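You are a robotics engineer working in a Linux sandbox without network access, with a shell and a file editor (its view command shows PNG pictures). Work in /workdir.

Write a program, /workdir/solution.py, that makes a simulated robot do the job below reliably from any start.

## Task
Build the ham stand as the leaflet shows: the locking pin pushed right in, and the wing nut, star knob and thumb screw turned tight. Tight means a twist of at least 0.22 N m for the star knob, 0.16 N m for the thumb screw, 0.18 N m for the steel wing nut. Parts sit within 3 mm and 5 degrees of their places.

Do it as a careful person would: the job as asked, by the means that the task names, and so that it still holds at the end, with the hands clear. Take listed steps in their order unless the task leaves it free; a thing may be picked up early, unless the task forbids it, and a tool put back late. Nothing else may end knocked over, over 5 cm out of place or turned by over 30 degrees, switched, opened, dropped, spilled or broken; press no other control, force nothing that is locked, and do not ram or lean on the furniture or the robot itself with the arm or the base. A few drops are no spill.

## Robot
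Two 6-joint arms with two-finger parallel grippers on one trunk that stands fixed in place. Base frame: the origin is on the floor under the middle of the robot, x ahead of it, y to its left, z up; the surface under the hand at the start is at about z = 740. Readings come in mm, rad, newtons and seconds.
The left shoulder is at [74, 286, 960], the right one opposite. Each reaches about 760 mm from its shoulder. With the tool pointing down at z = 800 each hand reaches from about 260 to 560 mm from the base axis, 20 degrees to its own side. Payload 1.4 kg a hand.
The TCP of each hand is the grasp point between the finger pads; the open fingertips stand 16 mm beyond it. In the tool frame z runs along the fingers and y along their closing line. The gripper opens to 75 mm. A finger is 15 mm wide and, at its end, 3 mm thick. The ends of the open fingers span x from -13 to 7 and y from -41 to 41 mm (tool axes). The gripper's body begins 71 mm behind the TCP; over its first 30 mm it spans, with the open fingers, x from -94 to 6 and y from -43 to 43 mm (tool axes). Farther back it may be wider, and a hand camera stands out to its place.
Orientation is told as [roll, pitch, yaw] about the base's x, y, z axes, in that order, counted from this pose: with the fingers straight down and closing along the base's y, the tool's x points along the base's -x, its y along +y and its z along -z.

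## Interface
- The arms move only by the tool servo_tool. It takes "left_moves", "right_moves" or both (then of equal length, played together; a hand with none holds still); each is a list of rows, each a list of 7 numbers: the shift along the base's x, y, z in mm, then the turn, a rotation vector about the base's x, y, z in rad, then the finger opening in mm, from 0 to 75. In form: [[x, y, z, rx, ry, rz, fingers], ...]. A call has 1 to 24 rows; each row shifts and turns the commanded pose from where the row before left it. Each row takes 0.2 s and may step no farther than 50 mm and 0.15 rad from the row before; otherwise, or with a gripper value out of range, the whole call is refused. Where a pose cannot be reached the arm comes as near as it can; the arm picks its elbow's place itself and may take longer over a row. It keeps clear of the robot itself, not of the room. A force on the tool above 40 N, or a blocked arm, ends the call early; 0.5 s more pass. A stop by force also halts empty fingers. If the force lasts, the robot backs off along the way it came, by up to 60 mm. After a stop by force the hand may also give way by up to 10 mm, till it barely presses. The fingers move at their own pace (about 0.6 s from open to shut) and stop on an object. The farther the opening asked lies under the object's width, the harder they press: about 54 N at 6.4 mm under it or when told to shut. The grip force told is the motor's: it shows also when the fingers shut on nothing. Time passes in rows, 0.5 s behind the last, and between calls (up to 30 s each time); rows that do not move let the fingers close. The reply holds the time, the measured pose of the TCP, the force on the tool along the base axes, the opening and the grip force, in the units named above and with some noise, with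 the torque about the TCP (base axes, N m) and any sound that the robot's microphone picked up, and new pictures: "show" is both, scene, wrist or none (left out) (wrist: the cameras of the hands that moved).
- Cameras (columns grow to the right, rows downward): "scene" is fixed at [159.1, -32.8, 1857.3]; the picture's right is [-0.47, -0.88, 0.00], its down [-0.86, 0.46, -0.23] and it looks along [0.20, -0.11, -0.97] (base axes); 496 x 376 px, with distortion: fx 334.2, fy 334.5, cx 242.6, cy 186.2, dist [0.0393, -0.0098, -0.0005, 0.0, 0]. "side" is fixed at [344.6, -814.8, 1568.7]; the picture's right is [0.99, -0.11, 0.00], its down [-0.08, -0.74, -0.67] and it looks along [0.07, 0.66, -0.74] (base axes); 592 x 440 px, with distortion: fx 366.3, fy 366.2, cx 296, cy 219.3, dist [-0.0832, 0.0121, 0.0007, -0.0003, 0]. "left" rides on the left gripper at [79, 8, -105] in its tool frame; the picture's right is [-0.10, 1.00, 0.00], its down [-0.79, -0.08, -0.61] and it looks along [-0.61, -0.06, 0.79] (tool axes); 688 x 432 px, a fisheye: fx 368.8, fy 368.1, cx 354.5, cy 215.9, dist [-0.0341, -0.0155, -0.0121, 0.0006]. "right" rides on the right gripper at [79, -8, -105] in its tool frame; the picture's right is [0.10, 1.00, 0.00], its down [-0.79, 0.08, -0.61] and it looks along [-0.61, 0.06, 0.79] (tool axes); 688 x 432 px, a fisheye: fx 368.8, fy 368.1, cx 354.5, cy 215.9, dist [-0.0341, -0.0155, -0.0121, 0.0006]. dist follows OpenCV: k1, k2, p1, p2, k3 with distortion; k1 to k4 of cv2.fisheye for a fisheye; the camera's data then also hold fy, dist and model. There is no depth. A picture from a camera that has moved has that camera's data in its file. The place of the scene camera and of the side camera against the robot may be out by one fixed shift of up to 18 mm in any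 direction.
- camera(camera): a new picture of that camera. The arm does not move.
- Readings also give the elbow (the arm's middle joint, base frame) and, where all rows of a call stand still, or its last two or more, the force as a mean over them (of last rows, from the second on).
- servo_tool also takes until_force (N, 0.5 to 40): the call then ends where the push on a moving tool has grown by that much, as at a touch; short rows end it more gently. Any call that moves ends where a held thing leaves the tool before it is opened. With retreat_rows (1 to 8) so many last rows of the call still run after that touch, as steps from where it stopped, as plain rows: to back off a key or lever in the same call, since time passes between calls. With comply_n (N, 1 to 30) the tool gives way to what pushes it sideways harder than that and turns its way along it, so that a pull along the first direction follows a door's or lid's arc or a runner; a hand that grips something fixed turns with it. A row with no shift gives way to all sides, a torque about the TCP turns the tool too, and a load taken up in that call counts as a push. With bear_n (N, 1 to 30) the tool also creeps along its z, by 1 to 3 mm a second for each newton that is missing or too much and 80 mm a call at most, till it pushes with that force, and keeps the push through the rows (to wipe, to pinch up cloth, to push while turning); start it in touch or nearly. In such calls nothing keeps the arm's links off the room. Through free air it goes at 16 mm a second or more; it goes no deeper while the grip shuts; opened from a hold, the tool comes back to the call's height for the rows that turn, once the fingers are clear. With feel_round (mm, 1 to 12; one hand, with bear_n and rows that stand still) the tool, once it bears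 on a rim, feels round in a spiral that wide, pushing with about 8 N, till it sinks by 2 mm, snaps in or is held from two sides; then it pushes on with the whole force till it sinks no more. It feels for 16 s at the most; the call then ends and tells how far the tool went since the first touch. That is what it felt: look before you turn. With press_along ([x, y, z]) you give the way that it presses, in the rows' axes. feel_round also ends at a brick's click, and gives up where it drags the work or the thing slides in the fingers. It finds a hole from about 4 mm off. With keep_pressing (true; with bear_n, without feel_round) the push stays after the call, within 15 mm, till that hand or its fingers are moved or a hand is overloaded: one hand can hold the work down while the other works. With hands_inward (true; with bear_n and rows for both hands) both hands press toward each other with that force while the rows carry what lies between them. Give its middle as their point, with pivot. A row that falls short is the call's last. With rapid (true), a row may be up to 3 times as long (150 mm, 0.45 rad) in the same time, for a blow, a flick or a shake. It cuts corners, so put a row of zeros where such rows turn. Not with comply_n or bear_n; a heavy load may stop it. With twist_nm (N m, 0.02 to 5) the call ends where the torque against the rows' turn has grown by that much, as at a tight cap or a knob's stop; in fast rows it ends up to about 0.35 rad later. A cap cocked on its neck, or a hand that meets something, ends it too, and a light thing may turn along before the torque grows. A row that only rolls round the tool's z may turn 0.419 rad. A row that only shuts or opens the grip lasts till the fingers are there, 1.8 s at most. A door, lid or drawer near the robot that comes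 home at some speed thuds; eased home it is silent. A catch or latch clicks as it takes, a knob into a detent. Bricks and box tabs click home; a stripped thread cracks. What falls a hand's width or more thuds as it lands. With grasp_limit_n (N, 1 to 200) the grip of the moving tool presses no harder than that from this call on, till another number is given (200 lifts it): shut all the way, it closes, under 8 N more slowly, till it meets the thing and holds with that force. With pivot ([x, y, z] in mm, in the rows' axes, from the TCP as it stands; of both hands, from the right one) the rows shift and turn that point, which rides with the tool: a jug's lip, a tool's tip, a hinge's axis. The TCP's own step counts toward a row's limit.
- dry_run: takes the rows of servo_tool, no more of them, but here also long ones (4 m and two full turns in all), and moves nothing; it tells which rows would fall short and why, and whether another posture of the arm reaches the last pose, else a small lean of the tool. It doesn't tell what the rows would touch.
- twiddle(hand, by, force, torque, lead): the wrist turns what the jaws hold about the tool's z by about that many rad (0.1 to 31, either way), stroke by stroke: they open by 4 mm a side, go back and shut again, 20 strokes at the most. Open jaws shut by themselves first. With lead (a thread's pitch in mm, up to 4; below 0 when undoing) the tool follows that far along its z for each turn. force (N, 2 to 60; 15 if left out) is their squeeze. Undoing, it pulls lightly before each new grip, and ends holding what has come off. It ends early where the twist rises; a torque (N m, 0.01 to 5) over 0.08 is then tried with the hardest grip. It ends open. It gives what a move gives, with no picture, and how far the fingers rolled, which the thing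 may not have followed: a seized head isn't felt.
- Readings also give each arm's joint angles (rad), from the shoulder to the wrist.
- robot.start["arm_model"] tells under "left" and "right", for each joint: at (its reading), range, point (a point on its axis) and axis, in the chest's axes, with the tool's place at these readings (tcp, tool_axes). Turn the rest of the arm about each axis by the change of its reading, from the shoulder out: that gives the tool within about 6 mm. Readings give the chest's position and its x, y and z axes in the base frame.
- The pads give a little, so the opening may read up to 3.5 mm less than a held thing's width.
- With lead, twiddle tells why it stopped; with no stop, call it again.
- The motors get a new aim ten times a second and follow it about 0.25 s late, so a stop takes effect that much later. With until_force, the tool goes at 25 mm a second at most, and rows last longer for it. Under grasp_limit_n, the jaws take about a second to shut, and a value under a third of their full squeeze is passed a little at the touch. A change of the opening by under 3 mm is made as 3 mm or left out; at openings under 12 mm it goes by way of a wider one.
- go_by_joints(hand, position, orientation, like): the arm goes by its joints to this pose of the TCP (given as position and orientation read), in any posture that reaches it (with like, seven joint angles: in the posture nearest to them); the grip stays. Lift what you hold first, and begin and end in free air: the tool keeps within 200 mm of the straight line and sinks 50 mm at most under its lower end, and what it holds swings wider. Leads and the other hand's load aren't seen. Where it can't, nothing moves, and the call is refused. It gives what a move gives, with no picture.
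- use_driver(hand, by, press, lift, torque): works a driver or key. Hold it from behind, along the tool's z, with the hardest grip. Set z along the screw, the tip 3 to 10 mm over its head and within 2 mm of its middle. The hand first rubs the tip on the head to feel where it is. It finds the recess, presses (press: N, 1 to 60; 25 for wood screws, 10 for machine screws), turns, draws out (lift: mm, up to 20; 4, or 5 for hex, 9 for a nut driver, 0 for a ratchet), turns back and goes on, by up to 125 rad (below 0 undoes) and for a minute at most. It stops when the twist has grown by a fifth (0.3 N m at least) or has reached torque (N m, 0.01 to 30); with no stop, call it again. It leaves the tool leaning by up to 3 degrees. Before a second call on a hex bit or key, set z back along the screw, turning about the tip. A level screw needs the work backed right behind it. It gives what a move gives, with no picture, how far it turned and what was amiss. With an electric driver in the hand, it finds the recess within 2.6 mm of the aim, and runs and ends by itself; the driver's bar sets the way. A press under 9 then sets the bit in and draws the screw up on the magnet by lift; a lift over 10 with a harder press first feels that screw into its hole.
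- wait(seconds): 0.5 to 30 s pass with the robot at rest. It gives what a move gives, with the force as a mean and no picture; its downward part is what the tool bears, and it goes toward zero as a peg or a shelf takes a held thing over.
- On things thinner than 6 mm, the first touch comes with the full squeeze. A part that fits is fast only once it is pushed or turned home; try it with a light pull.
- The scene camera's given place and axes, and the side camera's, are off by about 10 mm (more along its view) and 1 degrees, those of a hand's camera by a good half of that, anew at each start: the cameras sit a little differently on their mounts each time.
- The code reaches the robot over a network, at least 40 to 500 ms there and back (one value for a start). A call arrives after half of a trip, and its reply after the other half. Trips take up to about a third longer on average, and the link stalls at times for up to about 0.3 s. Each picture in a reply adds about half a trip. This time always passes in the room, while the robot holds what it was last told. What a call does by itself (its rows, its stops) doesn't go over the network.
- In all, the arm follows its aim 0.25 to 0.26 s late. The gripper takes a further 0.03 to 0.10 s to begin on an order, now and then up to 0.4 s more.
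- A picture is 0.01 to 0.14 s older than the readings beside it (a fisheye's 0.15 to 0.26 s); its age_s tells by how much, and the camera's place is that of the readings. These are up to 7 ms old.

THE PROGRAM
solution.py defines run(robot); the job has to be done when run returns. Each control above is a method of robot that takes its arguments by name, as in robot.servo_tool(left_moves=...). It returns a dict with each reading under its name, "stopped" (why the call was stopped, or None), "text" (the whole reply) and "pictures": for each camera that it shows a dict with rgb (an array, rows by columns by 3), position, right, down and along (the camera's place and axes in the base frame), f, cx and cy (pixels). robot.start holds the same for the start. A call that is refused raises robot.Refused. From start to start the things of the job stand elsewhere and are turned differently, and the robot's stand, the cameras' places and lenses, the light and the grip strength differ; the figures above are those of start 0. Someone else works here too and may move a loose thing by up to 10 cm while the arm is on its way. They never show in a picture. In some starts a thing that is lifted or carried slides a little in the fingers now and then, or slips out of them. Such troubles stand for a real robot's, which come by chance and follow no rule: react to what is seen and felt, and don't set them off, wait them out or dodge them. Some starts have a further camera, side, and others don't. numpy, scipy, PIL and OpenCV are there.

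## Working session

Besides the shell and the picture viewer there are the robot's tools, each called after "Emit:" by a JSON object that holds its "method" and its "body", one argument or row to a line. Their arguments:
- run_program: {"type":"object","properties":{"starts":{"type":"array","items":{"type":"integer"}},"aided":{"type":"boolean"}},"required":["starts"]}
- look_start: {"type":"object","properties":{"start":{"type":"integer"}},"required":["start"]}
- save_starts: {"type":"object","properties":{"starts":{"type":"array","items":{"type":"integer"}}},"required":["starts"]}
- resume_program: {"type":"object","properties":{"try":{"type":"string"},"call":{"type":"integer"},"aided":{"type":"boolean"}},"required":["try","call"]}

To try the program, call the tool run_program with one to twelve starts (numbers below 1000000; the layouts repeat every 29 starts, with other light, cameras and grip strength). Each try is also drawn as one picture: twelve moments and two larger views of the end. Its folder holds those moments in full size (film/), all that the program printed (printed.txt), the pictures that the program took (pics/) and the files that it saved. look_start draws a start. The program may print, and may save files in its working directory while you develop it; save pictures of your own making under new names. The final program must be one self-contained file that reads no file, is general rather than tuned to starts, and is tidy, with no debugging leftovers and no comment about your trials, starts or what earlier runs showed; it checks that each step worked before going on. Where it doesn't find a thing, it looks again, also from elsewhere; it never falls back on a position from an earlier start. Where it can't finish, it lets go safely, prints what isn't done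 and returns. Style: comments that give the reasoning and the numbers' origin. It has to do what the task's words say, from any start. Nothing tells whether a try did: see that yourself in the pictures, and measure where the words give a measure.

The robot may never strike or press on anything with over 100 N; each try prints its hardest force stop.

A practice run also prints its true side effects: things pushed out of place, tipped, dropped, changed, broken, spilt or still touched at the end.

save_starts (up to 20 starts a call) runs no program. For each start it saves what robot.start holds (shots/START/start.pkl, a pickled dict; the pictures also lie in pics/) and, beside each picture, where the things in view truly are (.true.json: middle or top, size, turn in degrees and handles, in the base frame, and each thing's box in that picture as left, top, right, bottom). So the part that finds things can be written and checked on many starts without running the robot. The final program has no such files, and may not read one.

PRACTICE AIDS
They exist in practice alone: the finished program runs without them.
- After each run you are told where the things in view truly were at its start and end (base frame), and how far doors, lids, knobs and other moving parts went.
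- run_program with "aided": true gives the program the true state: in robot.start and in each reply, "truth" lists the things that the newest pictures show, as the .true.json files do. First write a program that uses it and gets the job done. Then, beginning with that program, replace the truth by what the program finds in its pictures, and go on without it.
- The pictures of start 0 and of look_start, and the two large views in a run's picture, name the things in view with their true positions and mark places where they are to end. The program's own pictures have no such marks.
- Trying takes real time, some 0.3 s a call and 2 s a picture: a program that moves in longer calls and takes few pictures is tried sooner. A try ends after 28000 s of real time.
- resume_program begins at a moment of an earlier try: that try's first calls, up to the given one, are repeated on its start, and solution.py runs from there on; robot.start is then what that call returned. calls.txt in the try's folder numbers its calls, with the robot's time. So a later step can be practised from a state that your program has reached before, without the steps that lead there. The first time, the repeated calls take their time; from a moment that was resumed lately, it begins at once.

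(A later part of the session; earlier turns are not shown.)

```bash
cd /workdir; cat src/b_parts.py; cat src/f_bench.py | head -150
```

```text
# ------------------------------------------------------------------ the parts
# All sizes were measured on close pictures of the parts, to about 0.3 mm.

TABLE = 740.0
HALF_TURN = yawed(np.pi)
UPRIGHT = np.eye(4)


def on_table(model, where):
    return shifted(where, Z * (TABLE - apply(where, model.corners)[:, 2].min()))


class Kind:
    """What is known of a part before it is seen.

    rests: the ways it can lie on the table; stands: the ways to put it down, if these are others;
    perches: the ways it stands in the holder.
    same: turns that leave it as it is; alike: turns that change it little.
    pinches: (middle, closing line, width) of the places to take it by, then any points that the pads must cover.
    weight: in N, from its volume; the arms' sag under it agrees.
    """

    def __init__(self, name, colour, solids, step, rests=(UPRIGHT,), stands=(), perches=(),
                 same=(), alike=(), pinches=(), weight=0.0):
        self.name, self.colour, self.model, self.weight = name, colour, Model(solids, step), weight
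        self.same, self.alike, self.pinches = [np.eye(4), *same], [np.eye(4), *alike], pinches
        self.rests = [on_table(self.model, rest) for rest in rests]
        self.stands = [on_table(self.model, stand @ turn) for stand in stands or rests for turn in self.same]
        self.perches = [pose(Z * (TABLE + height)) for height in perches]
        cells = np.unique((self.model.points / 5).round(), axis=0, return_index=True)[1]
        self.skin, self.small = self.model.points[cells], bool(self.model.radius < 60)
        # Points all over its surface, a fifteenth of its radius apart.
        step = self.model.radius / 15
        grid = self.model.middle + step * box(*[range(-15, 16)] * 3)
        self.cloud = grid[abs(self.model.gap(grid) + 0.25 * step) < 0.6 * step]
        self.normals = unit(np.transpose([self.model.gap(self.cloud + 0.3 * axis) - self.model.gap(self.cloud - 0.3 * axis)
                                          for axis in (X, Y, Z)]))

    def settled(self, where):
        """The rest that it falls to when it is let go at a pose."""
        up = max((where[:3, :3] @ (rest @ turn)[2, :3] for rest in self.rests for turn in self.same), key=lambda up: up[2])
        fall = unit(np.cross(up, Z)) * np.arccos(min(up[2], 1))
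        return on_table(self.model, turned(where, apply(where, self.model.middle), fall))


def lying(axis, degrees=90):
    return pose(turn=axis * degrees * DEG)


def mirrored(outline):
    return [(-x, z) for x, z in outline]


def bore(radius, z, centre=(0, 0)):
    return lathe([(radius, z[0]), (radius, z[1])], centre, 16)


def make_board():
    """Origin on the table under its middle, x toward the socket."""
    tray = Solid(box((-25, 95.3), both(46.1), (23.8, 24)))  # only its rim shows
    cross = [Solid(along_y(bore(4.6, (15.3 * side, 34.8 * side), (150, 44.5)))) for side in (-1, 1)]
    mortise = Solid(box((134.7, 165.3), both(15.3), (24, 64)))
    return Kind("board", "wood", [
        Solid(box(both(200), both(80), (6, 24)), [tray]),
        Solid(box((115.2, 184.8), both(34.8), (24, 64)), [mortise, *cross]),
        Solid(lathe([(4, 24), (4, 32), (3, 33)], (-150, 0), 16)),
        Solid(lathe([(3.2, 24), (3.2, 40.5), (1.7, 42)], (-68, 0), 16)),
    ], 3.0, rests=[], perches=[0], alike=[HALF_TURN])


def make_rest():
    """Origin under the peg hole, x along the tail."""
    solids = [Solid(box((-30, 100), both(20), (0, 3)), [Solid(bore(4.1, (0, 3))), Solid(bore(3.2, (0, 3), (82, 0)))])]
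    wing = np.array([(-30, 20, 15), (22.2, 20, 15), (-22, 58.2, 48.2), (14, 58.2, 48.2)])
    for side in (-1, 1):
        solids.append(Solid(box((-30, 51.5), (17 * side, 20 * side), (3, 15.8))))
        solids.append(Solid(np.vstack([wing, wing + (0, -2.1, 2.1)]) * (1, side, 1)))
        solids.append(Solid(lathe([(2.3, 3), (2.3, 17), (0.3, 23)], (18 * side, 0), 10), smooth=True))
    pinches = [((x, 0, 9), Y, 40) for x in (34, 44)]
    pinches += [((-2, 44 * side, 37.3), unit(np.array([0, -33.2 * side, 38.2])), 3) for side in (-1, 1)]
    return Kind("spiked rest", "steel", solids, 2.0, pinches=pinches, weight=2.3)


def make_nut():
    """Origin under the hub, wings along x.

    On its side it rolls at a touch, by 17 degrees, till one wing is down, or it nods onto both. Set on the
    rim of its base it rights itself.
    """
    wing = [(5, 1.3), (11.3, 4), (18, 12.3), (17.2, 18.8), (13.7, 21), (10.3, 20.3), (5, 9.7)]
    rolls = [yawed(side * 17 * DEG) for side in (-1, 1)]
    pinches = [((0, 0, 15), X, 36), ((-13, 0, 15), Y, 3.4), ((13, 0, 15), Y, 3.4)]
    pinches += [((0, 0, 13.5), roll[:3, 0], 35.4, (18, 0, 13.5), (-18, 0, 13.5)) for roll in rolls]
    return Kind("wing nut", "steel", [
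        Solid(lathe([(6.8, 0), (6.6, 10)], sides=20), [Solid(bore(3, (0, 10)))]),
        Solid(plate(wing, both(1.7))), Solid(plate(mirrored(wing), both(1.7))),
    ], 1.0, rests=[lying(X), UPRIGHT, lying(X, 114), *(lying(X) @ roll for roll in rolls)],
        stands=[UPRIGHT, lying(X, 16), *(lying(X) @ yawed(side * 9 * DEG) for side in (-1, 1))], same=[HALF_TURN], pinches=pinches, weight=0.2)


def make_upright():
    """Origin under its foot, the cross hole along y."""
    return Kind("upright", "wood", [
        Solid(np.vstack([box(both(13), both(13), (0,)), box(both(15), both(15), (4, 150))]),
              [Solid(along_y(bore(4.5, both(15), (0, 20.3))))]),
        Solid(np.vstack([box(both(9), both(9), (150, 165.5)), box(both(7), both(7), (169,))])),
        Solid(lathe([(3.5, 169), (3.5, 184), (2.5, 185)], sides=16)),
    ], 2.0, rests=[UPRIGHT, lying(X), lying(Y)], same=[HALF_TURN], alike=[yawed(90 * DEG)],
        pinches=[((0, 0, z), axis, 30) for z in (135, 100, 65) for axis in (X, Y)], weight=1.1)


def make_pin():
    """Origin where the shaft leaves the head, the shaft along y."""
    return Kind("locking pin", "wood", [
        Solid(rounded(box(both(10.6), (-25.7, 0), both(10.6)), 2.5), smooth=True),
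        Solid(along_y(lathe([(3.7, 0), (3.7, 58.8), (2.2, 60.3)], sides=16)), smooth=True),
    ], 1.5, same=[lying(Y, angle) for angle in (90, 180, 270)],
        pinches=[((0, y, 0), axis, 21.6) for axis in (X, Z) for y in (-13, -19)]
        + [((0, y, 0), rot(roll * DEG * Y) @ X, 7.6) for y in (10, 20) for roll in (-36, -24, 0, 24, 36)], weight=0.1)


def make_arm():
    """Origin under the big hole, the small one toward -x."""
    holes = [Solid(box(both(9.1), both(9.1), (0, 20))), Solid(box((-86.1, -73.9), both(6.1), (0, 20)))]
    return Kind("wooden arm", "wood", [Solid(box((-105, 25), both(20), (0, 20)), holes)], 2.0,
                same=[pose((0, 0, 20), np.pi * X)], alike=[yawed(np.pi, (-80, 0, 0))],
                pinches=[((x, 0, 10), Y, 40) for x in (-20, -45, -90)] + [((x, 0, 10), Z, 20) for x in (-40, -95)],
                weight=0.75)


def make_knob():
    """Origin under the hub. Its lobes are rounded, so only their silhouette counts; the pads hold it best by two lobes' tips."""
    lobe = np.array([[r * np.cos(a * DEG), side * r * np.sin(a * DEG), 0]
                     for r, a in ((20.3, 4), (19.3, 12), (16.7, 32)) for side in (-1, 1)] + [[-3, 0, 0]])
    lobe = np.vstack([lobe + 9.5 * Z, lobe + 19.8 * Z, 0.75 * lobe + 23 * Z])
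    turns = [yawed(angle * DEG) for angle in range(0, 360, 60)]
    solids = [Solid(lathe([(14.3, 0), (14.3, 9.5)]), smooth=True)]
    solids += [Solid(apply(turn, lobe), smooth=True) for turn in turns]
    return Kind("star knob", "dark", solids, 1.5, same=turns[1:], alike=[yawed(30 * DEG)],
                pinches=[((0, 0, 14), turn[:3, 0], 37.6) for turn in turns[:3]], weight=0.3)


def make_ring():
    """Origin on top of the square peg, the ring's axis along x."""
    def hoop(radius):
        return along_x(lathe([(radius, -11), (radius, 11)], (0, 42), 48))
    band = [((0, 33.7 * np.sin(a), 42 + 33.7 * np.cos(a)), X, 22) for a in np.array([0, 50, -50, 90, -90]) * DEG]
    return Kind("hoof ring", "steel", [
        Solid(hoop(35.5), [Solid(hoop(32))]),
        Solid(box(both(11), both(9.4), (74, 86)), [Solid(bore(3.8, (76, 86)))]),
        Solid(box(both(11), both(11), (0, 8.3))),
        Solid(np.vstack([box(both(6), both(6), (-14.5, 0)), box(both(4), both(4), (-18,))])),
    ], 2.0, rests=[lying(Y)], perches=[45], same=[HALF_TURN], pinches=[*band, ((0, 0, 81), Y, 18.8)], weight=2.2)


def make_screw():
    """Origin at the tip, the paddle along x."""
    paddle = [(8.4, 44), (17, 52), (17, 60.7), (15.5, 63.3), (12, 65)]
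    return Kind("thumb screw", "steel", [
        Solid(lathe([(2.9, 0), (3.65, 1), (3.65, 38)], sides=16)),
        Solid(lathe([(8.1, 38), (8.1, 44)], sides=20)),
        Solid(plate(paddle + mirrored(paddle), both(2.2))),
    ], 1.2, rests=[lying(X), UPRIGHT], stands=[lying(X)], perches=[7], same=[HALF_TURN],
        pinches=[((0, 0, 56), X, 34), ((0, 0, 56), Y, 4.4), ((0, 0, 29), X, 7.3), ((0, 0, 18), X, 7.3), ((0, 0, 32.5), Z, 65)],
        weight=0.45)


def make_holder():
    holes = [Solid(box((-81, -49), both(16), (5, 45))), Solid(bore(4.4, (7, 45), (70, 0)))]
    return Kind("holder", "wood", [Solid(box(both(95), both(40), (0, 45)), holes)], 3.0, alike=[HALF_TURN])


def make_leaflet():
    """Origin under the middle of its lower edge; it leans back along y. Made 12 mm too big, as it is only kept clear of."""
    foot, top = box(both(222), (-12, 205), (0, 8)), box(both(222), (180, 205), (275,))
    return Kind("leaflet", "steel", [Solid(np.vstack([foot, top]))], 8.0)


BOARD, REST, NUT, POST, PIN = make_board(), make_rest(), make_nut(), make_upright(), make_pin()
ARM, KNOB, RING, SCREW = make_arm(), make_knob(), make_ring(), make_screw()
HOLDER, LEAFLET = make_holder(), make_leaflet()

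# ------------------------------------------------------------------ the hand
# A finger, measured on its silhouette: at each z of the tool its back edge
# and its thickness. Its front edge is straight, at x = 7, and its inner face
# draws back by 3 mm from tip to root.

FINGER_Z = np.array([16, 4.4, -10.2, -52.2])
FINGER_BACK = np.array([-3.4, -16.7, -29, -63.6])
FINGER_THICK = np.array([2.5, 4.4, 6.4, 21.5])


def finger_faces(z):
    """y of the inner and the outer face of a shut finger."""
    inner = 3.07 * (16 - z) / 70 - 0.15
    return inner, inner + np.interp(-z, -FINGER_Z, FINGER_THICK)


@functools.lru_cache(maxsize=None)
def fingers(opening):
    solids = []
    for side in (-1, 1):
        levels = [box((back, 6.9), side * (opening / 2 + np.array(finger_faces(z))), (z,))
                  for z, back in zip(FINGER_Z, FINGER_BACK)]
        solids += [Solid(np.vstack(levels[:3]), smooth=True), Solid(np.vstack(levels[2:]), smooth=True)]
    return Model(solids)


PALM = Model([Solid(box((-94, 9), both(66), (-100, -50)))], 50)


@functools.lru_cache(maxsize=None)
def hand_body(opening):
    """The hand as an obstacle to the other one: fingers, their roots, palm and motors, camera."""
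    return Model([*fingers(opening).solids, Solid(box((-97, 9), both(max(opening / 2 + 26, 46)), (-100, -48))),
                  Solid(lathe([(34, -100), (34, -200)], (-44, 0), 8)), Solid(box((-15, 103), both(25), (-130, -96)))], 50)


@functools.lru_cache(maxsize=None)
def hand_balls(opening):
    """Balls (x, y, z, radius) that cover the hand, finest at the fingertips."""
    balls = []
    for z in (16, 12, 8, 3, -3, -10, -20, -30, -41):
        back = np.interp(-z, -FINGER_Z, FINGER_BACK)
        for x in np.linspace(back, 7, int((7 - back) / (5 if z > -12 else 12)) + 2):
            balls += [(x, side * (opening / 2 + y), z, 0) for y in finger_faces(z) for side in (-1, 1)]
    balls += [(x, side * (opening / 2 + y), -57, 8)                    # the fingers' roots
              for x in np.linspace(-87, 0, 7) for y in (10, 17) for side in (-1, 1)]
    balls += [(x, y, -80, 17) for x in (-78, -55, -33, -10) for y in (-28, 0, 28)]
    balls += [(-44, 0, z, 32) for z in (-115, -145)]                   # the motors
    balls += [(x, 0, -121, 7) for x in (0, 20, 40, 60)]                # the camera's rod
    balls += [(86, y, -113, 17) for y in (-8, 8)]                      # the camera
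    balls = np.array(balls)
    # The hand's turn is less sure than its place, so the balls grow toward the wrist.
    balls[:, 3] += 0.03 * (16 - balls[:, 2])
    return balls


# ------------------------------------------------------------------ the bench

# Balls along an arm: shares of the five points that forward() gives, and radii.
LINK_SHARES = np.array([[1 - s, s, 0, 0, 0] for s in (0, 0.25, 0.5, 0.75)]
                       + [[0, 1 - s, s, 0, 0] for s in np.linspace(0, 1, 6)] + [[0, 0, 0, 1, 0], [0, 0, 0, 0, 1]])
LINK_RADII = np.array([45, 38, 38, 38, 45, 45, 45, 42, 40, 40, 42, 44])
FLOOR = TABLE - 2  # a fingertip may bear on the table


class Bench:
    """Both arms and the things on the table: seeing them, and moving among them."""

    def __init__(self, robot):
        self.belief, self.things = Belief(), {}
        self.table = Frame(self.belief, None, np.eye(4), np.zeros(6))
        # Until the table is surveyed the hands stay above its tallest part and near the robot.
        self.floor, self.top = TABLE + 190, Solid(box((150, 900), (-700, 520), (0, 2000)))
        self.left, self.right = self.arms = [Arm(robot, self.belief, name) for name in ("left", "right")]
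        self.rng = np.random.default_rng(0)
        for arm in self.arms:
            self.find_mount(arm, View(robot.start["pictures"][arm.name]))

    def other(self, arm):
        return self.right if arm is self.left else self.left

    def add(self, kind):
        if kind not in self.things:
            self.things[kind] = Thing(self.table, kind)
        return self.things[kind]

    def others(self, *kinds):
        """The things whose places are known, but for some."""
        return [thing for thing in self.things.values() if not thing.lost and thing.kind not in kinds]

    # -- seeing

    def find_mount(self, arm, view):
        """The fingers in the picture tell how the camera sits on the hand."""
        seen = inv(arm.camera.local)
        slopes = -adjoint(arm.camera.local) @ arm.camera.slopes_in(arm)
        prior = self.belief.predict(slopes) + np.diag([0.3, 0.1, 0.3, 0.002, 0.002, 0.002]) ** 2
        fit = Fit(view, fingers(round(arm.opening, 1)), seen, prior, [(PALM, seen, 2)])
        if fit.support > 0.5:
            self.belief.learn(slopes, prior, fit.twist, fit.covariance)
        return fit

    def screens(self, arm, things):
        """What may hide some things from a hand's camera."""
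        back = inv(arm.camera.pose)
        out = [(model, back @ hand.pose, margin) for hand, margin in ((arm, 0.8), (self.other(arm), 2.5))
               for model in (hand.model, PALM)[hand in things:]]
        return out + [(other.model, back @ other.pose, -0.3) for other in self.others() if other not in things]

    def fit(self, arm, view, thing, screens=None, turn=np.eye(4)):
        """Fits a thing together with what sits on it at a known place."""
        riders = [other for other in self.things.values() if other.parent is thing and other.doubt < 1.5]
        model = Group([(thing.model, np.eye(4))] + [(rider.model, rider.local) for rider in riders])
        seen = inv(arm.camera.pose) @ thing.pose @ turn
        slopes = adjoint(inv(turn)) @ thing.slopes_in(arm.camera)
        # No fit is better than the model and the lens: some 0.1 mm, and of the distance
        # 0.2 %, or as much as 0.3 mm are of the thing's size.
        middle = apply(seen, thing.model.middle)
        sight = seen[:3, :3].T @ middle
        floor = np.diag([0.1] * 3 + [0.1 / thing.model.radius] * 3) ** 2
        floor[:3, :3] += max(0.002, 0.3 / thing.model.radius) ** 2 * np.outer(sight, sight)
        carry = adjoint(pose(thing.model.middle))
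        prior = self.belief.predict(slopes) + carry @ floor @ carry.T
        fit = Fit(view, model, seen, prior, screens or self.screens(arm, [thing, *riders]))
        fit.slopes, fit.prior = slopes, prior
        return fit

    def observe(self, arm, view, thing, least=None, screens=None, wary=False):
        """Corrects the belief by a thing's edges in a new picture; tells whether they were there.

        If wary, a middling fit is tried again as though the thing had been nudged and the arm were farther off.
        """
        fit = self.fit(arm, view, thing, screens)
        if wary and fit.count > 8 and (fit.support < 0.6 or fit.surprise > 15):
            before = self.belief.covariance.copy()
            arm.shake(1, 1.5)
            thing.nudge()
            wide = self.fit(arm, view, thing, screens)
            if wide.evidence > fit.evidence + 2 + 0.02 * fit.count:
                fit = wide
            else:
                self.belief.covariance = before
        found = fit.count > 8 and fit.support > (least or thing.support) and fit.surprise < 40
        thing.unseen = 0 if found else thing.unseen + (fit.count > 30)  # pictures in a row that should have shown it
        if found:
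            self.belief.learn(fit.slopes, fit.prior, fit.twist, fit.covariance)
        return found

    def scan(self, arm, view, wanted):
        """Observes what steadies the view, the stand as far as it is built and the other hand if that is near, and then the wanted things."""
        parents, found = [thing.parent for thing in self.things.values()], {}
        stand = [thing for thing in self.things.values() if thing.kind is BOARD or thing in parents]
        hands = [hand for hand in self.arms if hand is not arm and apart(hand.pose, arm.camera.pose)[0] < 330]
        for thing in sorted({*stand, *hands, *wanted}, key=lambda thing: (thing not in stand, thing not in hands, -thing.model.radius)):
            found[thing] = self.observe(arm, view, thing, wary=thing in (*wanted, *hands))
        return all(found[thing] for thing in wanted)

    # -- keeping clear

    def clearance(self, arm, joints, opening, ignore=(), load=None, others=None):
        """The least gap in mm between the arm and anything else, for a stack of joint angles.

        load is (kind, pose in the tool) of a thing in the hand; others are the other arm's angles and opening, if not its present ones.
        """
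        tools, points = forward(arm.side, joints)
        balls = hand_balls(round(opening))
        if load:
            balls = np.vstack([balls, np.pad(apply(load[1], load[0].skin), ((0, 0), (0, 1)))])
        links = LINK_SHARES @ points
        centres = np.concatenate([apply(tools, balls[:, :3]), links[:, 4:]], axis=1)
        radii = np.r_[balls[:, 3], LINK_RADII[4:] + 8]
        x, y, z = np.moveaxis(centres, -1, 0)
        # The controller keeps the hand off the robot's stand, going by the motors' angles. Dry runs
        # show what it avoids: the slab under the shoulders, the arms' feet and the pole.
        palm = apply(forward(arm.side, joints - arm.errors[:6])[0] - tools, [(0, 0, -90)])
        u, v, w = np.moveaxis(centres + palm, -1, 0)
        wall = self.top.planes[self.top.planes[:, 1].argmax()]
        gaps = np.min([z - self.floor, -(centres @ wall[:3] + wall[3]),  # the table, and the wall on its left
                       np.maximum(u - 169, w - 862), np.maximum(np.hypot(u - 60, abs(v) - 300) - 68, w - 1000),
                       np.maximum(u - 40, abs(v) - 90)], axis=0)
        obstacles = [(thing.model, thing.pose) for thing in self.things.values() if thing not in ignore and thing is not arm.held]
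        other = self.other(arm)
        if other not in ignore:
            angles, width = others or (other.joints, other.opening)
            tool, points = forward(other.side, angles)
            obstacles.append((hand_body(round(width)), tool))
            spans = cdist(centres.reshape(-1, 3), LINK_SHARES @ points) - LINK_RADII - 10
            gaps = np.minimum(gaps, spans.min(axis=1).reshape(gaps.shape))
        low, high = centres.min(axis=(0, 1)) - 70, centres.max(axis=(0, 1)) + 70
        exact = np.full(len(tools), np.inf)
        for model, where in obstacles:
            middle = apply(where, model.middle)
            if (middle > low - model.radius).all() and (middle < high + model.radius).all():
                near = (x - middle[0]) ** 2 + (y - middle[1]) ** 2 + (z - middle[2]) ** 2 < (model.radius + 30 + radii) ** 2
                if near.any():
                    gap = model.gap(apply(inv(where), centres[near]))
                    gaps[near] = np.minimum(gaps[near], gap)
                    # An edge can slip between the balls, so close calls are checked against the fingers' faces.
                    for k in np.unique(np.nonzero(near)[0][gap < 7]):
                        if (gaps[k] > radii).all():
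                            edges = apply(inv(tools[k]) @ where, model.points)
                            edges = edges[(abs(edges - (-30, 0, -18)) < (45, opening / 2 + 30, 42)).all(axis=1)]
                            exact[k] = fingers(round(opening)).distance(edges).min(initial=exact[k])
        # The hand must also miss its own arm, up to the middle of the forearm.
```

```bash
cd /workdir; sed -n 150,260p src/f_bench.py; cat src/k_threads.py src/l_job.py
```

```text
        # The hand must also miss its own arm, up to the middle of the forearm.
        some = np.flatnonzero(radii[:len(balls)] > 18).tolist() + list(range(0, len(balls), 12))
        own = np.linalg.norm(centres[:, some, None] - links[:, None, :8], axis=-1) - radii[some, None] - LINK_RADII[:8]
        return np.min([(gaps - radii).min(axis=1), exact - 1, own.min(axis=(1, 2)) + 10], axis=0)

    def back_off(self, arm):
        """Takes a hand 40 mm away from what it touches: back along its fingers if that is free and in reach, else aslant or up."""
        side, _, back = -arm.pose[:3, :3].T
        ways = [back] + [back * np.cos(a) + side * np.sin(a) for a in np.array([30, -30, 60, -60, 90, -90]) * DEG] + [back + Z, Z]
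        best = -np.inf, []
        for way in ways:
            path = arm.line(shifted(arm.pose, 40 * unit(way)), 5)
            if len(path):
                gaps = self.clearance(arm, path, arm.opening, load=arm.load)
                best = max(best, (gaps.clip(max=2).sum() + 2 * min(gaps[-1], 12) + len(path), path), key=lambda entry: entry[0])
                if len(path) > 7 and gaps[-1] > 8 and gaps.min() > min(gaps[0], 0) - 1:
                    break
        arm.friction.blur(5)
        arm.follow(best[1], free=False)

    def route(self, arm, goal, opening, room):
        """Corners of a path in joint space that keeps 20 mm off, as far as its ends allow; None if it finds none."""
        start, load = arm.joints, arm.load
        ends = self.clearance(arm, np.array([start, goal]), opening, load=load)
        if ends[1] < room:
            raise Trouble(f"the {arm.name} arm has no room where it is to go")
        lever = np.array([450, 450, 400, 250, 180, 100])

        def length(a, b):
            return np.linalg.norm((a - b) * lever, axis=-1)

        def free(a, b):
            joints = np.linspace(a, b, int(length(a, b) / 15) + 2)[1:]
            wanted = np.minimum(margin, np.minimum(ends[0] + margin / 130 * length(joints, start),
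                                                   ends[1] + margin / 130 * length(joints, goal)) - 1.5)
            return all((self.clearance(arm, joints[k::3], opening, load=load) >= wanted[k::3]).all()
                       for k in range(min(3, len(joints))))

        trees, margin = [[[start]], [[goal]]], 20  # each node is the path from its root
        path = [start, goal] if free(start, goal) else None
        for attempt in range(400):
            if path:
                break
            margin = np.interp(attempt, (60, 250), (20, 6))
            if attempt % 2:  # the way out of a narrow end is the step that gains most room, and leads mostly upward
                tree = trees[attempt // 2 % 2]
                node = tree[self.rng.integers(len(tree))][-1]
                aim = arm.solve(shifted(forward(arm.side, node)[0], self.rng.normal(50 * Z, 30)) @ pose(turn=self.rng.normal(0, 0.12, 3)))[0]
                if attempt % 3 == 0:
                    steps = self.rng.normal(0, 8, (20, 6)) / lever
                    gaps = self.clearance(arm, np.vstack([node + share * steps for share in (0.4, 1, 2)]), opening, load=load)
                    aim = node + 2 * steps[((3, 2, 1) @ gaps.reshape(3, -1).clip(max=30)).argmax()]
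            else:            # and so do ways round: shoulder back, elbow open
                aim = start + self.rng.uniform(-0.1, 1.1) * (goal - start)
                aim += min(0.3 + attempt / 40, 2) * self.rng.normal([0, -0.25, -0.05, 0, 0, 0], 0.25)
                aim[1:4] -= 0 if attempt % 4 else (0.05, 0.15, -0.1)
            again, room = arm.solve(forward(arm.side, aim)[0])
            if room < 0.04 or abs(again - aim).max() > 1e-6:
                continue
            joined = []
            for tree in trees:
                for branch in sorted(tree, key=lambda nodes: length(nodes[-1], aim))[:2]:
                    if free(branch[-1], aim):
                        tree.append(branch + [aim])
                        joined.append(tree[-1])
                        break
            if len(joined) == 2:
                path = joined[0] + joined[1][-2::-1]
        for k in range(len(path or ()) - 2, 0, -1):
            if free(path[k - 1], path[k + 1]):
                del path[k]
        return path

    def travel(self, arm, goal, opening=None, room=-2):
        """Goes by a free way to link angles, if these leave it so many mm of room."""
        def loose():  # nothing touches the fingers or stands between them
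            openings = np.linspace(arm.opening, arm.opening if opening is None else opening, 4).round()
            return min(self.clearance(arm, arm.joints[None], width, load=arm.load)[0] for width in set(openings)) > 0

        for _ in range(3):
            if not loose():
                note('back off', self.clearance(arm, arm.joints[None], arm.opening, load=arm.load))
                self.back_off(arm)
            if opening is not None and opening < arm.opening - 3 and loose() and self.clearance(arm, goal[None], arm.opening)[0] < 10:
                arm.clasp(opening)
            corners = self.route(arm, goal, max(arm.opening, opening or 0), room)
            if not corners:
                note('no way', arm.name)
                self.back_off(arm)
                continue
            path = []
            for a, b in zip(corners, corners[1:]):
                # Short first and last steps keep the arm from swinging wide.
                count = int(abs(b - a).max() / 0.08) + 3
                shares = np.linspace(0, 1, count + 1)[1:]
                path += list(a + (b - a) * (0.15 * shares + 0.85 * shares ** 2 * (3 - 2 * shares))[:, None])
            stopped = arm.follow(path, opening if loose() else None)
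            arrived = not stopped and abs(arm.joints - goal).max() < 0.06
            if not arrived or (abs(arm.friction.offset).max() > 0.025 and not arm.held):
                arm.recover()
            if arrived:
                if opening not in (None, arm.order):
                    arm.clasp(opening)
                return
        raise Trouble(f"the {arm.name} arm finds no free way")


# ------------------------------------------------------------------ threads

class Screwing(Fitting):
    """Turns a part down its thread, stroke by stroke. Its angle counts from its host's x; it falls as the part tightens."""

    LENGTH = 6 * 2 * np.pi  # from where a thread takes to its seat; measured, and the same for all three

    def __init__(self, hands, joint):
        super().__init__(hands, joint)
        self.start, self.turned, self.tight = 0.0, 0.0, False
        self.snag = -1.0    # how far it had turned when it last resisted
        self.idle = [0.06]  # N m that the reading shows while the thread runs free

    def angle(self):
        return heading((inv(self.host.pose) @ self.thing.pose)[:3, 0])

    def after(self, turn):
        """The part's pose after so much more of a turn."""
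        return self.place(self.joint.thread * max(1 - (self.turned + turn) / self.LENGTH, 0), yawed(self.angle() - turn))

    def release(self):
        super().release()
        self.start, self.turned, self.tight, self.snag = self.angle(), 0.0, False, -1.0

    def guesses(self):
        half = np.pi / len(self.joint.kind.same)
        return [self.after(0) @ yawed(turn) for turn in np.arange(-half, half - 0.1, 15 * DEG)]

    def stands(self):
        return super().stands() if self.turned < 2 * np.pi else self.inspect() or True  # a turn on, it can't fall off

    def check(self):
        """The count of turns tells that it is tight on its seat and not jammed on its way; else the pictures must."""
        return self.tight and (self.turned > self.LENGTH - 1 or super().check())

    def options(self, arm, depth):
        """Grips on the part's widest level, from above or aside, as (worth, run, arm, grasp); run is how far each can turn it.

        Worth more are the hand of the last stroke, upright fingers, and a paddle's faces rather than
        its edges, off which the pads slide at 0.4 to 0.6 N m.
        """
        planner, level = self.hands.planner, self.joint.kind.pinches[0][0][2]
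        holds = [grasp for grasp in grasps(self.joint.kind)
                 if grasp.depth == depth and grasp.tool[2, 2] < 0.01 and abs(apply(grasp.tool, depth * Z)[2] - level) < 1]
        runs = np.full(len(holds), -np.inf)
        for turn in np.arange(0, np.clip(self.LENGTH + 0.7 - self.turned, 0.7, 3.3), 0.1):
            going = (runs > turn - 0.15) | (turn == 0)
            runs[planner.table(arm, self.thing, holds, [self.after(turn)], 0 * Z, going)[0] < 3] = turn
        return [(run - 0.5 * grasp.tool[2, 2] - cost - 0.15 * (grasp.width > 10) + 0.4 * (arm is self.arm), run, arm, grasp)
                for grasp, run, cost in zip(holds, runs, planner.wear(self.thing, arm, holds)) if run > 0.15]

    def twist(self):
        """By how many N m the part resists more than a free thread does."""
        arm = self.arm
        return (arm.torque + np.cross(arm.pose[:3, 3] - self.thing.pose[:3, 3], arm.force) / 1000) @ self.out - np.median(self.idle)

    def grip(self):
        """Takes hold for the longest stroke and gives its length; nearer the fingertips only where room is short."""
        options = []
        for depth, arm in itertools.product((5, 9, 12), self.bench.arms):
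            if depth == 5 or max((option[1] for option in options), default=0) < 5 / depth:
                options += self.options(arm, depth)
        if not options:
            raise Trouble(f"no hand can turn the {self.joint.kind.name}")
        _, run, self.arm, grasp = max(options, key=lambda option: option[0])
        self.hands.close_on(self.arm, self.thing, grasp, ((0, 1.3),))
        self.hands.planner.tried.pop()  # only grips that have failed are shunned
        self.turned += wrap(self.start - self.turned - self.angle())
        note('stroke', self.arm.name, round(run / DEG), 'lean', round(np.arccos(-grasp.tool[2, 2]) / DEG), 'op', self.arm.opening, round(self.turned / 2 / np.pi, 2), np.round(self.offset(), 1), end='')
        return run

    def stroke(self):
        """Turns the part as far as one grip goes, or until it is tight."""
        run = self.grip()
        arm, grip, asked, got = self.arm, inv(self.after(0)) @ self.arm.pose, 0.0, 0.0
        # The grip as it has come out must leave room to draw back, too.
        turns = np.arange(0.15, run, 0.05)
        run = turns[arm.solve(np.array([self.after(turn) @ grip @ BACK for turn in turns]))[1] < 0.01].min(initial=run)
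        while asked < run - 0.02 and not self.tight:
            # On its seat the twist grows by 0.7 to 1.4 N m a rad, so the steps there are short.
            past = self.turned - self.snag
            step = 0.04 if past < 0.1 else 0.12 if past < 0.5 else max(self.LENGTH - 0.8 - self.turned, 0.12)
            turns = np.linspace(asked, min(asked + step, run), int(min(step, run) / 0.09) + 3)[1:]
            path, asked = arm.through([self.after(turn - got) @ grip for turn in turns]), turns[-1]
            stopped = arm.follow(path, free=False, twist_nm=0.3)
            turn = 1.5 + wrap(-heading((inv(self.after(0)) @ arm.pose @ inv(grip))[:3, 0]) - 1.5)
            self.thing.put(self.host, self.after(turn), [0.05, 0.05, 0.1, 0.002, 0.002, 0.08])
            self.turned, got = self.turned + turn, got + turn
            if stopped or self.twist() > 0.1:
                self.snag = self.turned
            elif step > 0.5:
                self.idle.append(self.twist() + np.median(self.idle))
            note(f' {self.twist():.2f}', end='')
            if not arm.grip.holds(arm.opening):
                raise Trouble(f"the pads have slid off the {self.joint.kind.name}")
            # Two readings in a row must pass the mark by three times their noise.
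            if self.twist() > self.joint.tight + 0.08:
                arm.clasp(0)
                self.tight = self.twist() > self.joint.tight + 0.07
            if stopped or len(path) < len(turns):
                break
        note('', arm.opening, 'TIGHT' * bool(self.tight))
        self.hands.let_go(arm)
        self.host.jolt()

    def finish(self):
        self.helper, self.tight = None, False
        for _ in range(120):
            if not self.tight and self.turned < 1.5 * self.LENGTH:
                self.stroke()


# ------------------------------------------------------------------ the job

# In the leaflet's order.
STEPS = [(Fitting, Joint(REST, BOARD, (-150, 0, 24), 18, tip=(82, 0, 0))),
         (Screwing, Joint(NUT, BOARD, (-68, 0, 27), 15, thread=6, tight=0.18, astray=2.8)),
         (Fitting, Joint(POST, BOARD, (150, 0, 24), 40)),
         (Pinning, Joint(PIN, BOARD, (150, -34.8, 44.5), 60.3, -Y, tip=(0, 60.3, 0), leave=37)),
         (Fitting, Joint(ARM, POST, (0, 0, 150), 19.5, hover=45)),
         (Screwing, Joint(KNOB, POST, (0, 0, 170), 15, thread=7.5, tight=0.22)),
         (Fitting, Joint(RING, ARM, (-80, 0, 20), 18, tip=(0, 0, -18))),
         (Screwing, Joint(SCREW, RING, (0, 0, 48), 38, thread=7.5, tight=0.16))]


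class Job:
    TRIES = 10

    def __init__(self, robot):
        self.bench = Bench(robot)
        self.finder = Finder(self.bench)
        self.hands, self.done = Hands(self.finder), 0
        self.steps = {joint.kind: way(self.hands, joint) for way, joint in STEPS}

    def clear(self):
        """Empties both hands, without dropping anything, and takes them away."""
        for arm in sorted(self.bench.arms, key=lambda arm: bool(arm.held)):
            if arm.held:
                self.steps[arm.held.kind].withdraw(arm)
                self.hands.put_away(arm)
            elif arm.order == 0 and arm.opening > 0.5 and arm.grip:
                self.hands.let_go(arm)
            self.finder.park(arm)

    def persist(self, action):
        """Tries an action till it works. Whatever went wrong may also have moved the stand or lifted the ring out."""
        for attempt in range(self.TRIES):
            try:
                if attempt:
                    self.clear()
                    if not self.bench.things[BOARD].lost:
                        self.finder.locate(self.bench.things[BOARD])
                    if STEPS[self.done % len(STEPS)][1].host is RING:
                        self.steps[RING].attempt()
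                return action()
            except (Trouble, ValueError, self.bench.left.robot.Refused) as error:
                troubled(error)
                print(f"A step has failed: {error}.")
        raise Trouble(f"{self.TRIES} attempts in a row have failed")

    def prepare(self):
        """Brings near what would be hard to reach behind the stand by the time it is needed."""
        def effort(thing):
            holds, costs = self.hands.planner.pickings(thing)
            return min((row.min() + 10 * holds[0].skew for row in costs.values()), default=np.inf)

        steps = list(self.steps.values())
        for index, step in enumerate(steps):
            if not step.thing.lost:
                with contextlib.ExitStack() as stand:
                    for earlier in steps[:index]:
                        stand.enter_context(earlier.thing.suppose(earlier.host, earlier.joint.seat))
                    later = effort(step.thing)
                note('prepare', step.thing.kind.name, round(later, 1))
                if later > 3 and later > effort(step.thing) + 1.5:
                    self.hands.bring_near(step.thing)

    def survey(self):
        self.persist(lambda: self.finder.survey(self.finder.calibrate()))
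        self.persist(self.prepare)

    def build(self):
        for step in list(self.steps.values())[self.done:]:
            mark(step, 'begin')
            self.persist(step.attempt)
            self.done += 1
        self.persist(self.steps[RING].attempt)  # it only stands in its hole, and the screw's strokes have pulled at it

    def leave(self):
        for _ in range(3):
            with contextlib.suppress(Trouble):
                return self.clear()


def run(robot):
    job = Job(robot)
    try:
        job.survey()
        job.build()
    except Trouble as trouble:
        undone = [joint.kind.name for _, joint in STEPS[job.done:]] or [RING.name]
        print(f"Giving up: {trouble}. Not in place: {', '.join(undone)}.")
    finally:
        job.leave()
```

```bash
cd /workdir; cat src/j_fitting.py
```

```text
# ------------------------------------------------------------------ fitting

class Joint:
    """Where a part belongs on its host.

    seat is its pose there, out the way out and tip the point of it that meets
    the host first. Heights count from the seat: at hover it is clear of the host,
    at stroke it meets the hole's mouth, from leave on it stays by itself and
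    at thread it slides no farther. tight is the twist that a thread needs.
    Seen farther than astray beside its place, the part is not on its host.
    """

    def __init__(self, kind, host, seat, stroke, out=Z, tip=(0, 0, 0), hover=0, leave=0, thread=0, tight=0, astray=4.5):
        self.kind, self.host, self.seat, self.out, self.tip = kind, host, pose(seat), out, np.array(tip)
        self.hover, self.stroke, self.leave, self.thread = max(hover, stroke + 12), stroke, max(leave, thread), thread
        self.tight, self.astray = tight, astray


class Fitting:
    """Puts one part onto its host."""

    def __init__(self, hands, joint):
        self.hands, self.finder, self.bench, self.joint = hands, hands.finder, hands.bench, joint
        self.thing, self.host = self.bench.add(joint.kind), self.bench.add(joint.host)
        self.arm, self.helper, self.turn = None, None, np.eye(4)

    @property
    def out(self):
        return self.host.pose[:3, :3] @ self.joint.out

    def place(self, height, turn=None):
        return self.host.pose @ shifted(self.joint.seat, height * self.joint.out) @ (self.turn if turn is None else turn)

    def tool(self, height):
        return self.place(height) @ inv(self.thing.local)

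    def offset(self):
        """How far the part's tip is out of its seat, and how far aside."""
        miss = apply(self.thing.pose, self.joint.tip) - apply(self.place(0), self.joint.tip)
        return miss @ self.out, norm(np.cross(miss, self.out))

    def tables(self):
        """Each arm's costs of fitting the part, for each of its like turns and each grasp."""
        joint, holds, out = self.joint, grasps(self.joint.kind), {}
        tools = np.array([[self.place(joint.stroke, turn) @ grasp.tool for grasp in holds] for turn in joint.kind.same])
        for arm in self.bench.arms:
            # A camera behind the hole's mouth is of little help, and one straight over it sees no height.
            facing = unit((tools @ arm.camera.local)[..., :3, 3] - apply(self.place(joint.stroke), joint.tip)) @ self.out
            # The part may sit some mm off in the grip. A grip that has to leave it half way costs 4 more.
            out[arm] = np.interp(facing, (0, 0.4, 0.82, 1), (5, 0, 0, 1.5)) + np.min([
                4 * (lowest > joint.thread) + self.hands.planner.table(
                    arm, self.thing, holds, [self.place(lowest, turn) for turn in joint.kind.same], self.out * (joint.hover - lowest))
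                for lowest in {max(height - 4, 0) for height in (joint.thread, joint.leave)}], axis=0)
        return out

    def bring(self):
        """Fetches the part and holds it over its place."""
        try:
            if self.thing.parent is not self.host:
                self.finder.locate(self.thing)
        except Trouble:
            if self.arm:  # if it is nowhere on the table, the next attempt looks on its host again
                self.thing.put(self.host, self.place(self.joint.leave), np.ones(6) / 10)
                self.thing.lost = False
            raise
        joint, tables = self.joint, self.tables()
        if min(costs.min() for costs in tables.values()) == np.inf:
            raise Trouble(f"no hand reaches the place of the {joint.kind.name}")
        self.arm = self.hands.fetch(self.thing, {arm: costs.min(axis=0) for arm, costs in tables.items()})
        self.helper = None
        self.turn = joint.kind.same[tables[self.arm][:, grasps(joint.kind).index(self.arm.grip)].argmin()]
        self.hands.go(self.arm, self.tool(joint.hover))

    def call_helper(self):
        """The other hand's camera looks on from the side; if it did already, from a new one."""
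        helper, joint, skin = self.bench.other(self.arm), self.joint, self.joint.kind.skin
        points = apply(self.place(joint.stroke + 5), skin[np.linalg.norm(skin - joint.tip, axis=1) < 30])
        used = [arm.camera.pose[:3, 3] for arm in filter(None, (self.arm, self.helper))]
        others = None, (self.arm.solve(self.tool(joint.thread))[0], self.arm.grip.opening)
        cost, joints = self.finder.viewpoints(helper, points, used, 30 * DEG, (self.thing,), others)
        note('helper cost', cost)
        self.helper = None
        if joints is not None:
            with contextlib.suppress(Trouble):
                self.bench.travel(helper, joints, 0)
                self.helper = helper

    def watch(self):
        """Both cameras look at the part and its host."""
        for arm in filter(None, (self.arm, self.helper)):
            self.hands.watch(arm, self.host, *[self.thing] * (arm.held is None))

    @property
    def tip(self):
        return apply(self.thing.local, self.joint.tip)

    def aim(self, gap, within, aside=0):
        self.arm.settle(shifted(self.tool(self.joint.stroke + gap), aside * np.ones(3)), within, self.tip, self.out)

    def slide(self, distance):
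        """Moves the part straight out by so many mm, or in."""
        self.arm.follow(self.arm.line(shifted(self.arm.pose, distance * self.out), 1.5), free=False)

    def probe(self, radius, sweep):
        """Sets the part's tip on its host and feels about in circles, going across by sweep where the wrist alone can't."""
        arm, stroke, along = self.arm, self.joint.stroke, np.outer(self.out, self.out)
        ease = (np.eye(3) - along) @ arm.levers(self.tip) @ arm.nimble(self.tip).T @ (np.eye(3) - along)
        aside = sweep / 2 * np.linalg.eigh(ease + along)[1][:, 0]
        arm.follow(arm.line(shifted(self.tool(stroke + 4), aside), 1))  # all joints take up the way in, and show their friction
        self.aim(3, 0.8, aside)
        note('  aimed', np.round(self.offset(), 1))
        arm.follow(arm.line(shifted(self.tool(stroke - 1), aside), 1), free=False)
        note('  touch', np.round(self.offset(), 1))
        # The arm is soft: 5 mm too far press with 1 to 2 N.
        arm.wiggle(shifted(self.tool(stroke - 1), -aside), -self.out, radius, self.tip, 5)
        note('  felt', np.round(self.offset(), 1))
        self.host.jolt()

    def enter(self):
        """Gets the part's tip onto its host."""
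        for attempt, sweep in enumerate((0, 5, -5, 0, 7, -7, 0, 9, -9)):
            self.aim(8, 2)
            if not sweep:
                self.call_helper()
            self.watch()
            if self.host.unseen > 3:
                raise Trouble(f"the {self.joint.host.name} is not where it was")
            self.probe(2 + 0.2 * attempt, sweep)
            for _ in range(2):
                self.slide(-5)
                self.watch()
                height, aside = self.offset()
                depth = self.joint.stroke - height
                note('enter', attempt, round(depth, 1), round(aside, 1), tr_note(self))
                if depth > max(aside, 3) and aside < self.joint.astray:
                    return
                if depth < 2 or aside > self.joint.astray:
                    break
            self.slide(depth + 8)
        raise Trouble(f"the {self.joint.kind.name} does not go on")

    def lowest(self):
        """How far in the hand can lead the part, the way it has come to hold it."""
        grip, heights = self.arm.grip, np.linspace(self.joint.leave, self.joint.thread, 20)
        costs = self.hands.planner.costs(self.arm, self.thing, np.array([self.tool(height) for height in heights]),
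                                         np.tile((grip.opening, grip.width), (20, 1)), 0 * Z)
        return heights[np.minimum.accumulate(costs < np.inf)].min(initial=self.joint.leave)

    def sink(self):
        """Leads the part on to its seat, backing off a little where it catches."""
        caught, lowest = 0, self.lowest()
        # In the grip the pictures may be some mm out, and the last quarter of the way it goes by itself.
        enough = lowest + max(3.7, (self.joint.stroke - lowest) / 4)
        while caught < (2 if self.offset()[0] < enough else 5):
            height = self.offset()[0]
            aim = max(height - 12, lowest - 4)
            if caught:
                self.slide(2)
            self.arm.wiggle(self.tool(aim), -self.out, 1 + 0.5 * caught, self.tip)
            self.host.jolt()
            if aim < lowest or self.offset()[0] > aim + 4:
                self.watch()
                note('sink', caught, np.round(self.offset(), 1), 'lowest', lowest, tr_note(self))
                if self.offset()[0] < lowest + 2.2:
                    break
                caught += self.offset()[0] > height - 2
        if self.offset()[0] > enough or self.offset()[1] > self.joint.astray + 0.7:
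            raise Trouble(f"the {self.joint.kind.name} does not go home")

    def release(self):
        self.arm.relax()
        height = np.clip(self.offset()[0], self.joint.thread, self.joint.leave)
        self.turn = np.eye(4)  # all its like turns are the same thing, and its own riders count from this one
        self.thing.put(self.host, self.place(height), [0.4, 0.4, 0.4, 0.008, 0.008, 0.008])
        self.hands.let_go(self.arm)
        self.watch()

    def fit(self):
        self.bring()
        mark(self, 'hover')
        self.enter()
        self.sink()
        self.release()
        mark(self, 'placed')

    def finish(self):
        """A part that has caught on its way is taken off and put on anew."""
        if not self.home():
            self.fit()

    def home(self):
        return self.offset()[0] < 2.5

    def guesses(self):
        """Poses at which the part may stand on its host."""
        return [self.thing.pose] + [self.place(height) for height in np.arange(0, self.joint.stroke, 5)]

    def inspect(self):
        """Measures in close looks how the part stands on its host; tells whether two of them show it there."""
        thing, shots, sigma = self.thing, [], [0.5, 0.5, 1.5, 0.015, 0.015, 2 / self.thing.model.radius]
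        for _ in range(3):
            shots += self.finder.close_looks(apply(thing.pose, self.joint.kind.skin), 2, (thing,), 35 * DEG, shots)
            if not shots:
                continue

            def fits(where):
                thing.put(self.host, where, sigma if self.joint.out[2] else np.array(sigma)[[0, 2, 1, 3, 5, 4]])
                for shot in shots[-2:]:
                    with shot.revisit():
                        yield self.bench.fit(shot.arm, shot.view, thing).evidence
            list(fits(max(self.guesses(), key=lambda where: sum(fits(where)))))
            count = 0
            for shot in shots:
                with shot.revisit():
                    count += self.bench.observe(shot.arm, shot.view, thing, 0.2 if thing.kind is NUT else None)
            note('inspect', thing.kind.name, count, len(shots), np.round(self.offset(), 1), tr_note(self))
            if count > 1:
                return True
        if len(shots) < 2:
            raise Trouble(f"no camera gets at the {thing.kind.name}")
        return False

    def stands(self):
        """Whether the part is on its host at all."""
        if self.thing.parent is self.host and not self.inspect():
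            self.thing.lose()
        return self.thing.parent is self.host

    def check(self):
        return self.stands() and self.home()

    def attempt(self):
        """Does what is still to be done of this step."""
        if self.check():
            return
        if not self.stands():
            self.fit()
        self.finish()
        if not self.check():
            raise Trouble(f"the {self.joint.kind.name} is not home")

    def withdraw(self, arm):
        """Draws the part off its host, if it is partly on."""
        height, aside = self.offset()
        if aside < 10 and height < self.joint.hover:
            self.arm = arm
            self.slide(self.joint.hover - height)


class Pinning(Fitting):
    """The pin goes in level, beside the upright. Where no grip can follow it all the way, the fingertips push it home."""

    PIVOT = np.array([-180, 0, 0])
    angle = 0.0  # how far the stand has been swung

    def swung(self, angle):
        """The board's pose with its socket drawn aside; it turns about its far feet."""
        return turned(self.host.pose, apply(self.host.pose, self.PIVOT), angle * Z)

    def handle(self, angle):
        """The cost, the arm and the grasp of swinging the stand by its upright, taken low so that it does not tip."""
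        post, planner = self.bench.things[POST], self.hands.planner
        holds = [grasp for grasp in grasps(POST) if grasp.depth == 5 and apply(grasp.tool, 5 * Z)[2] < 70]
        costs = {arm: planner.wear(post, arm, holds) for arm in self.bench.arms}
        loose = [other for other in self.bench.things.values() if other.parent is self.bench.table and other is not self.host]
        for where in [self.swung(share * angle) for share in np.linspace(0, 1, 4)]:
            skin = apply(where, BOARD.skin)
            gap = min(other.model.distance(apply(inv(other.pose), skin)).min() for other in loose)
            if angle * self.angle >= 0 and min(gap - 5, -self.bench.top.distance(skin).max()) < 0:  # the way back is free
                return np.inf, None, None
            with self.host.suppose(None, where):
                for arm, row in costs.items():
                    row += planner.table(arm, post, holds, [post.pose], 0 * Z, row < np.inf)[0] / 4
        arm = min(costs, key=lambda arm: costs[arm].min())
        return costs[arm].min(), arm, holds[costs[arm].argmin()]

    def swing(self, angle):
        cost, arm, grasp = self.handle(angle)
        if cost == np.inf:
            raise Trouble("the stand can't be turned")
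        self.hands.close_on(arm, self.bench.things[POST], grasp)
        pivot, start, got, force = apply(self.host.pose, self.PIVOT), arm.pose, 0.0, 2.5
        # The stand slides under 3 to 4 N; the push grows until it does.
        while (angle - got) * np.sign(angle) > 0.015 and force < 10:
            step, before = np.clip(angle - got, -0.07, 0.07), got
            way = np.sign(angle) * unit(np.cross(Z, arm.pose[:3, 3] - pivot))
            stopped = arm.follow(arm.line(turned(start, pivot, (got + step) * Z), 2.5), free=False, lead=arm.strain(force * way, 5 * Z))
            got = wrap(heading(arm.pose[:3, 3] - pivot) - heading(start[:3, 3] - pivot))
            force += 10 if stopped else (got - before) / step < 0.5
            note('  swing', round(got / DEG, 1), force, arm.force, tilt_err(arm.pose, turned(start, pivot, got * Z)))
        self.host.lay(self.swung(got), 4, 0.03)
        self.angle += got
        self.hands.let_go(arm)
        self.finder.locate(self.host)

    def bring(self):
        """Where no hand gets at the cross hole well, the stand is first turned a little."""
        options = []
        for angle in np.array([0, 8, -8, 14, -14, 20, -20, 27, -27, 34, -34, 42, -42]) * DEG:
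            cost = bool(angle) * 1.5 + abs(angle) * 2.5
            if cost < min(options, default=(np.inf,))[0] - 1 and (not angle or self.handle(angle)[0] < np.inf):
                with self.host.suppose(None, self.swung(angle)):
                    options.append((cost + min(costs.min() for costs in self.tables().values()), abs(angle), angle))
        note('swing options', [(round(c, 1), round(a / DEG)) for c, _, a in options])
        if min(options)[2]:
            self.swing(min(options)[2])
        super().bring()

    def attempt(self):
        super().attempt()
        while abs(self.angle) > 0.1:
            self.swing(-np.clip(self.angle, -0.4, 0.4))

    def guesses(self):
        return [self.thing.pose] + [self.place(height, lying(Y, roll)) for height in np.arange(0, 45, 5) for roll in (0, 30, -30)]

    def finish(self):
        for _ in range(3):
            if not super().home():
                self.push()

    def push(self):
        height, square = self.offset()[0], np.eye(4)
        options = [(cost + poke.cost, arm, poke) for arm in self.bench.arms for poke, cost in zip(
            pokes(), self.hands.planner.table(arm, self.thing, pokes(), [self.place(0, square)], self.out * (height + 15))[0])]
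        cost, arm, poke = min(options, key=lambda option: option[0])
        if cost == np.inf:
            raise Trouble("no finger reaches the locking pin")
        if arm is not self.arm:
            self.finder.park(self.bench.other(arm))
            self.arm, self.helper = arm, None

        def tool(height):
            return self.place(height, square) @ poke.tool

        def tip():
            return (apply(arm.pose, 16 * Z) - apply(tool(0), 16 * Z)) @ self.out
        self.hands.go(arm, tool(height + 15), 0)
        self.watch()
        arm.settle(tool(self.offset()[0] + 6), 1, 16 * Z, self.out)
        for _ in range(8):
            # The pin slides under 2 N; from 6 N on the whole stand does.
            before = tip()
            arm.follow(arm.line(tool(max(before - 12, -3)), 2), free=False, lead=arm.strain(-2 * self.out))
            note('  push', round(before, 1), round(tip(), 1), arm.force)
            if tip() < -1 or before - tip() < 0.5:
                break
        self.thing.local = shifted(self.thing.local, self.joint.out * (np.clip(tip(), 0, height) - self.offset()[0]))
        self.thing.blur([0.1, 2, 0.1, 0.003, 0.2, 0.003])
        self.host.blur([1, 3, 0, 0, 0, 0.015])
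        arm.follow(arm.line(tool(tip() + 15), 3))
        self.watch()
```

```bash
cd /workdir; cat dev/l.sh; cat dev/nut.py dev/full.py; ls runs/067_start31 | head -30; dev/l.sh 067 begin1 XX 31 | cut -c1-220 | head -60
```

```text
#!/bin/bash
# l.sh batch from to starts... : condensed logs
b=$1; f=$2; t=$3; shift 3
for k in "$@"; do echo "=== $k"; sed -n "/ck $f/,/ck $t/p" /workdir/runs/${b}_start$k/log.txt | grep -vE '^ +(aimed|touch|felt)|^prepare|^stroke|^ +-?[0-9]|^== ck trouble|^A step|^helper|^calls|STOP stopped in row [0-9]+ \((left|right) hand\): the torque' | sed 's/np.float64//g; s/ < fit < attempt < persist//; s/ < attempt < persist//; s/wing nut in board//; s/ skew 0.0//; s/ wing nut//; s/foot \[//; s/\.0, / /; s/== ck //' | cut -c1-${W:-130}; done

class TimeUp(BaseException): pass
@guarded
def run(robot):
    global JOB
    Job.TRIES=4
    JOB=job=Job(robot);spy(job.bench,False)
    try:
        job.survey()
        for step in list(job.steps.values())[:2]:
            mark(step,'begin');job.persist(step.attempt);job.done+=1
        mark(step,'begin');builtins.print('DONE');print('DONE')
    except Trouble as t: print('GIVING UP',t);builtins.print('GIVING UP',t)

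class TimeUp(BaseException): pass
@guarded
def run(robot):
    global JOB
    Job.TRIES=4
    JOB=job=Job(robot);spy(job.bench,False)
    send=Arm.send
    def timed(*a,**k):
        if time.time()-robot.t0>4300: raise TimeUp
        return send(*a,**k)
    Arm.send=timed
    try:
        try:
            job.survey()
            if robot.truth: print(versus(job.bench,robot.truth))
            job.build();builtins.print('DONE');print('DONE')
        except Trouble as t: print('GIVING UP',t);builtins.print('GIVING UP',t)
        job.leave()
    except TimeUp: print('TIME UP');builtins.print('TIME UP')
calls.txt
ck_begin0.pkl
ck_begin1.pkl
ck_hover0.pkl
ck_placed0.pkl
ck_trouble0.pkl
ck_trouble1.pkl
ck_trouble2.pkl
ck_trouble3.pkl
film
film.png
log.txt
notes.pkl
pics
printed.txt
rec.pkl
solution.py
=== 31
[133] t=634  begin1 call 133
confirm 2 2 [37.8]
leg 7.3 right w 36 spot
confirm 2 2 [24.]
[162] TROUBLE no hand can take the choose < fetch < bring
confirm board 2 2 [324.1 -10.4]
confirm 2 2 [26.7]
[174] TROUBLE no hand can take the choose < fetch < bring
confirm board 2 2 [249.4   2.4]
confirm 2 2 [25.1]
[187] TROUBLE no hand can take the choose < fetch < bring
confirm board 2 2 [235.8 -33. ]
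confirm 2 2 [26.7]
[201] TROUBLE no hand can take the choose < fetch < bring
GIVING UP 4 attempts in a row have failed
```

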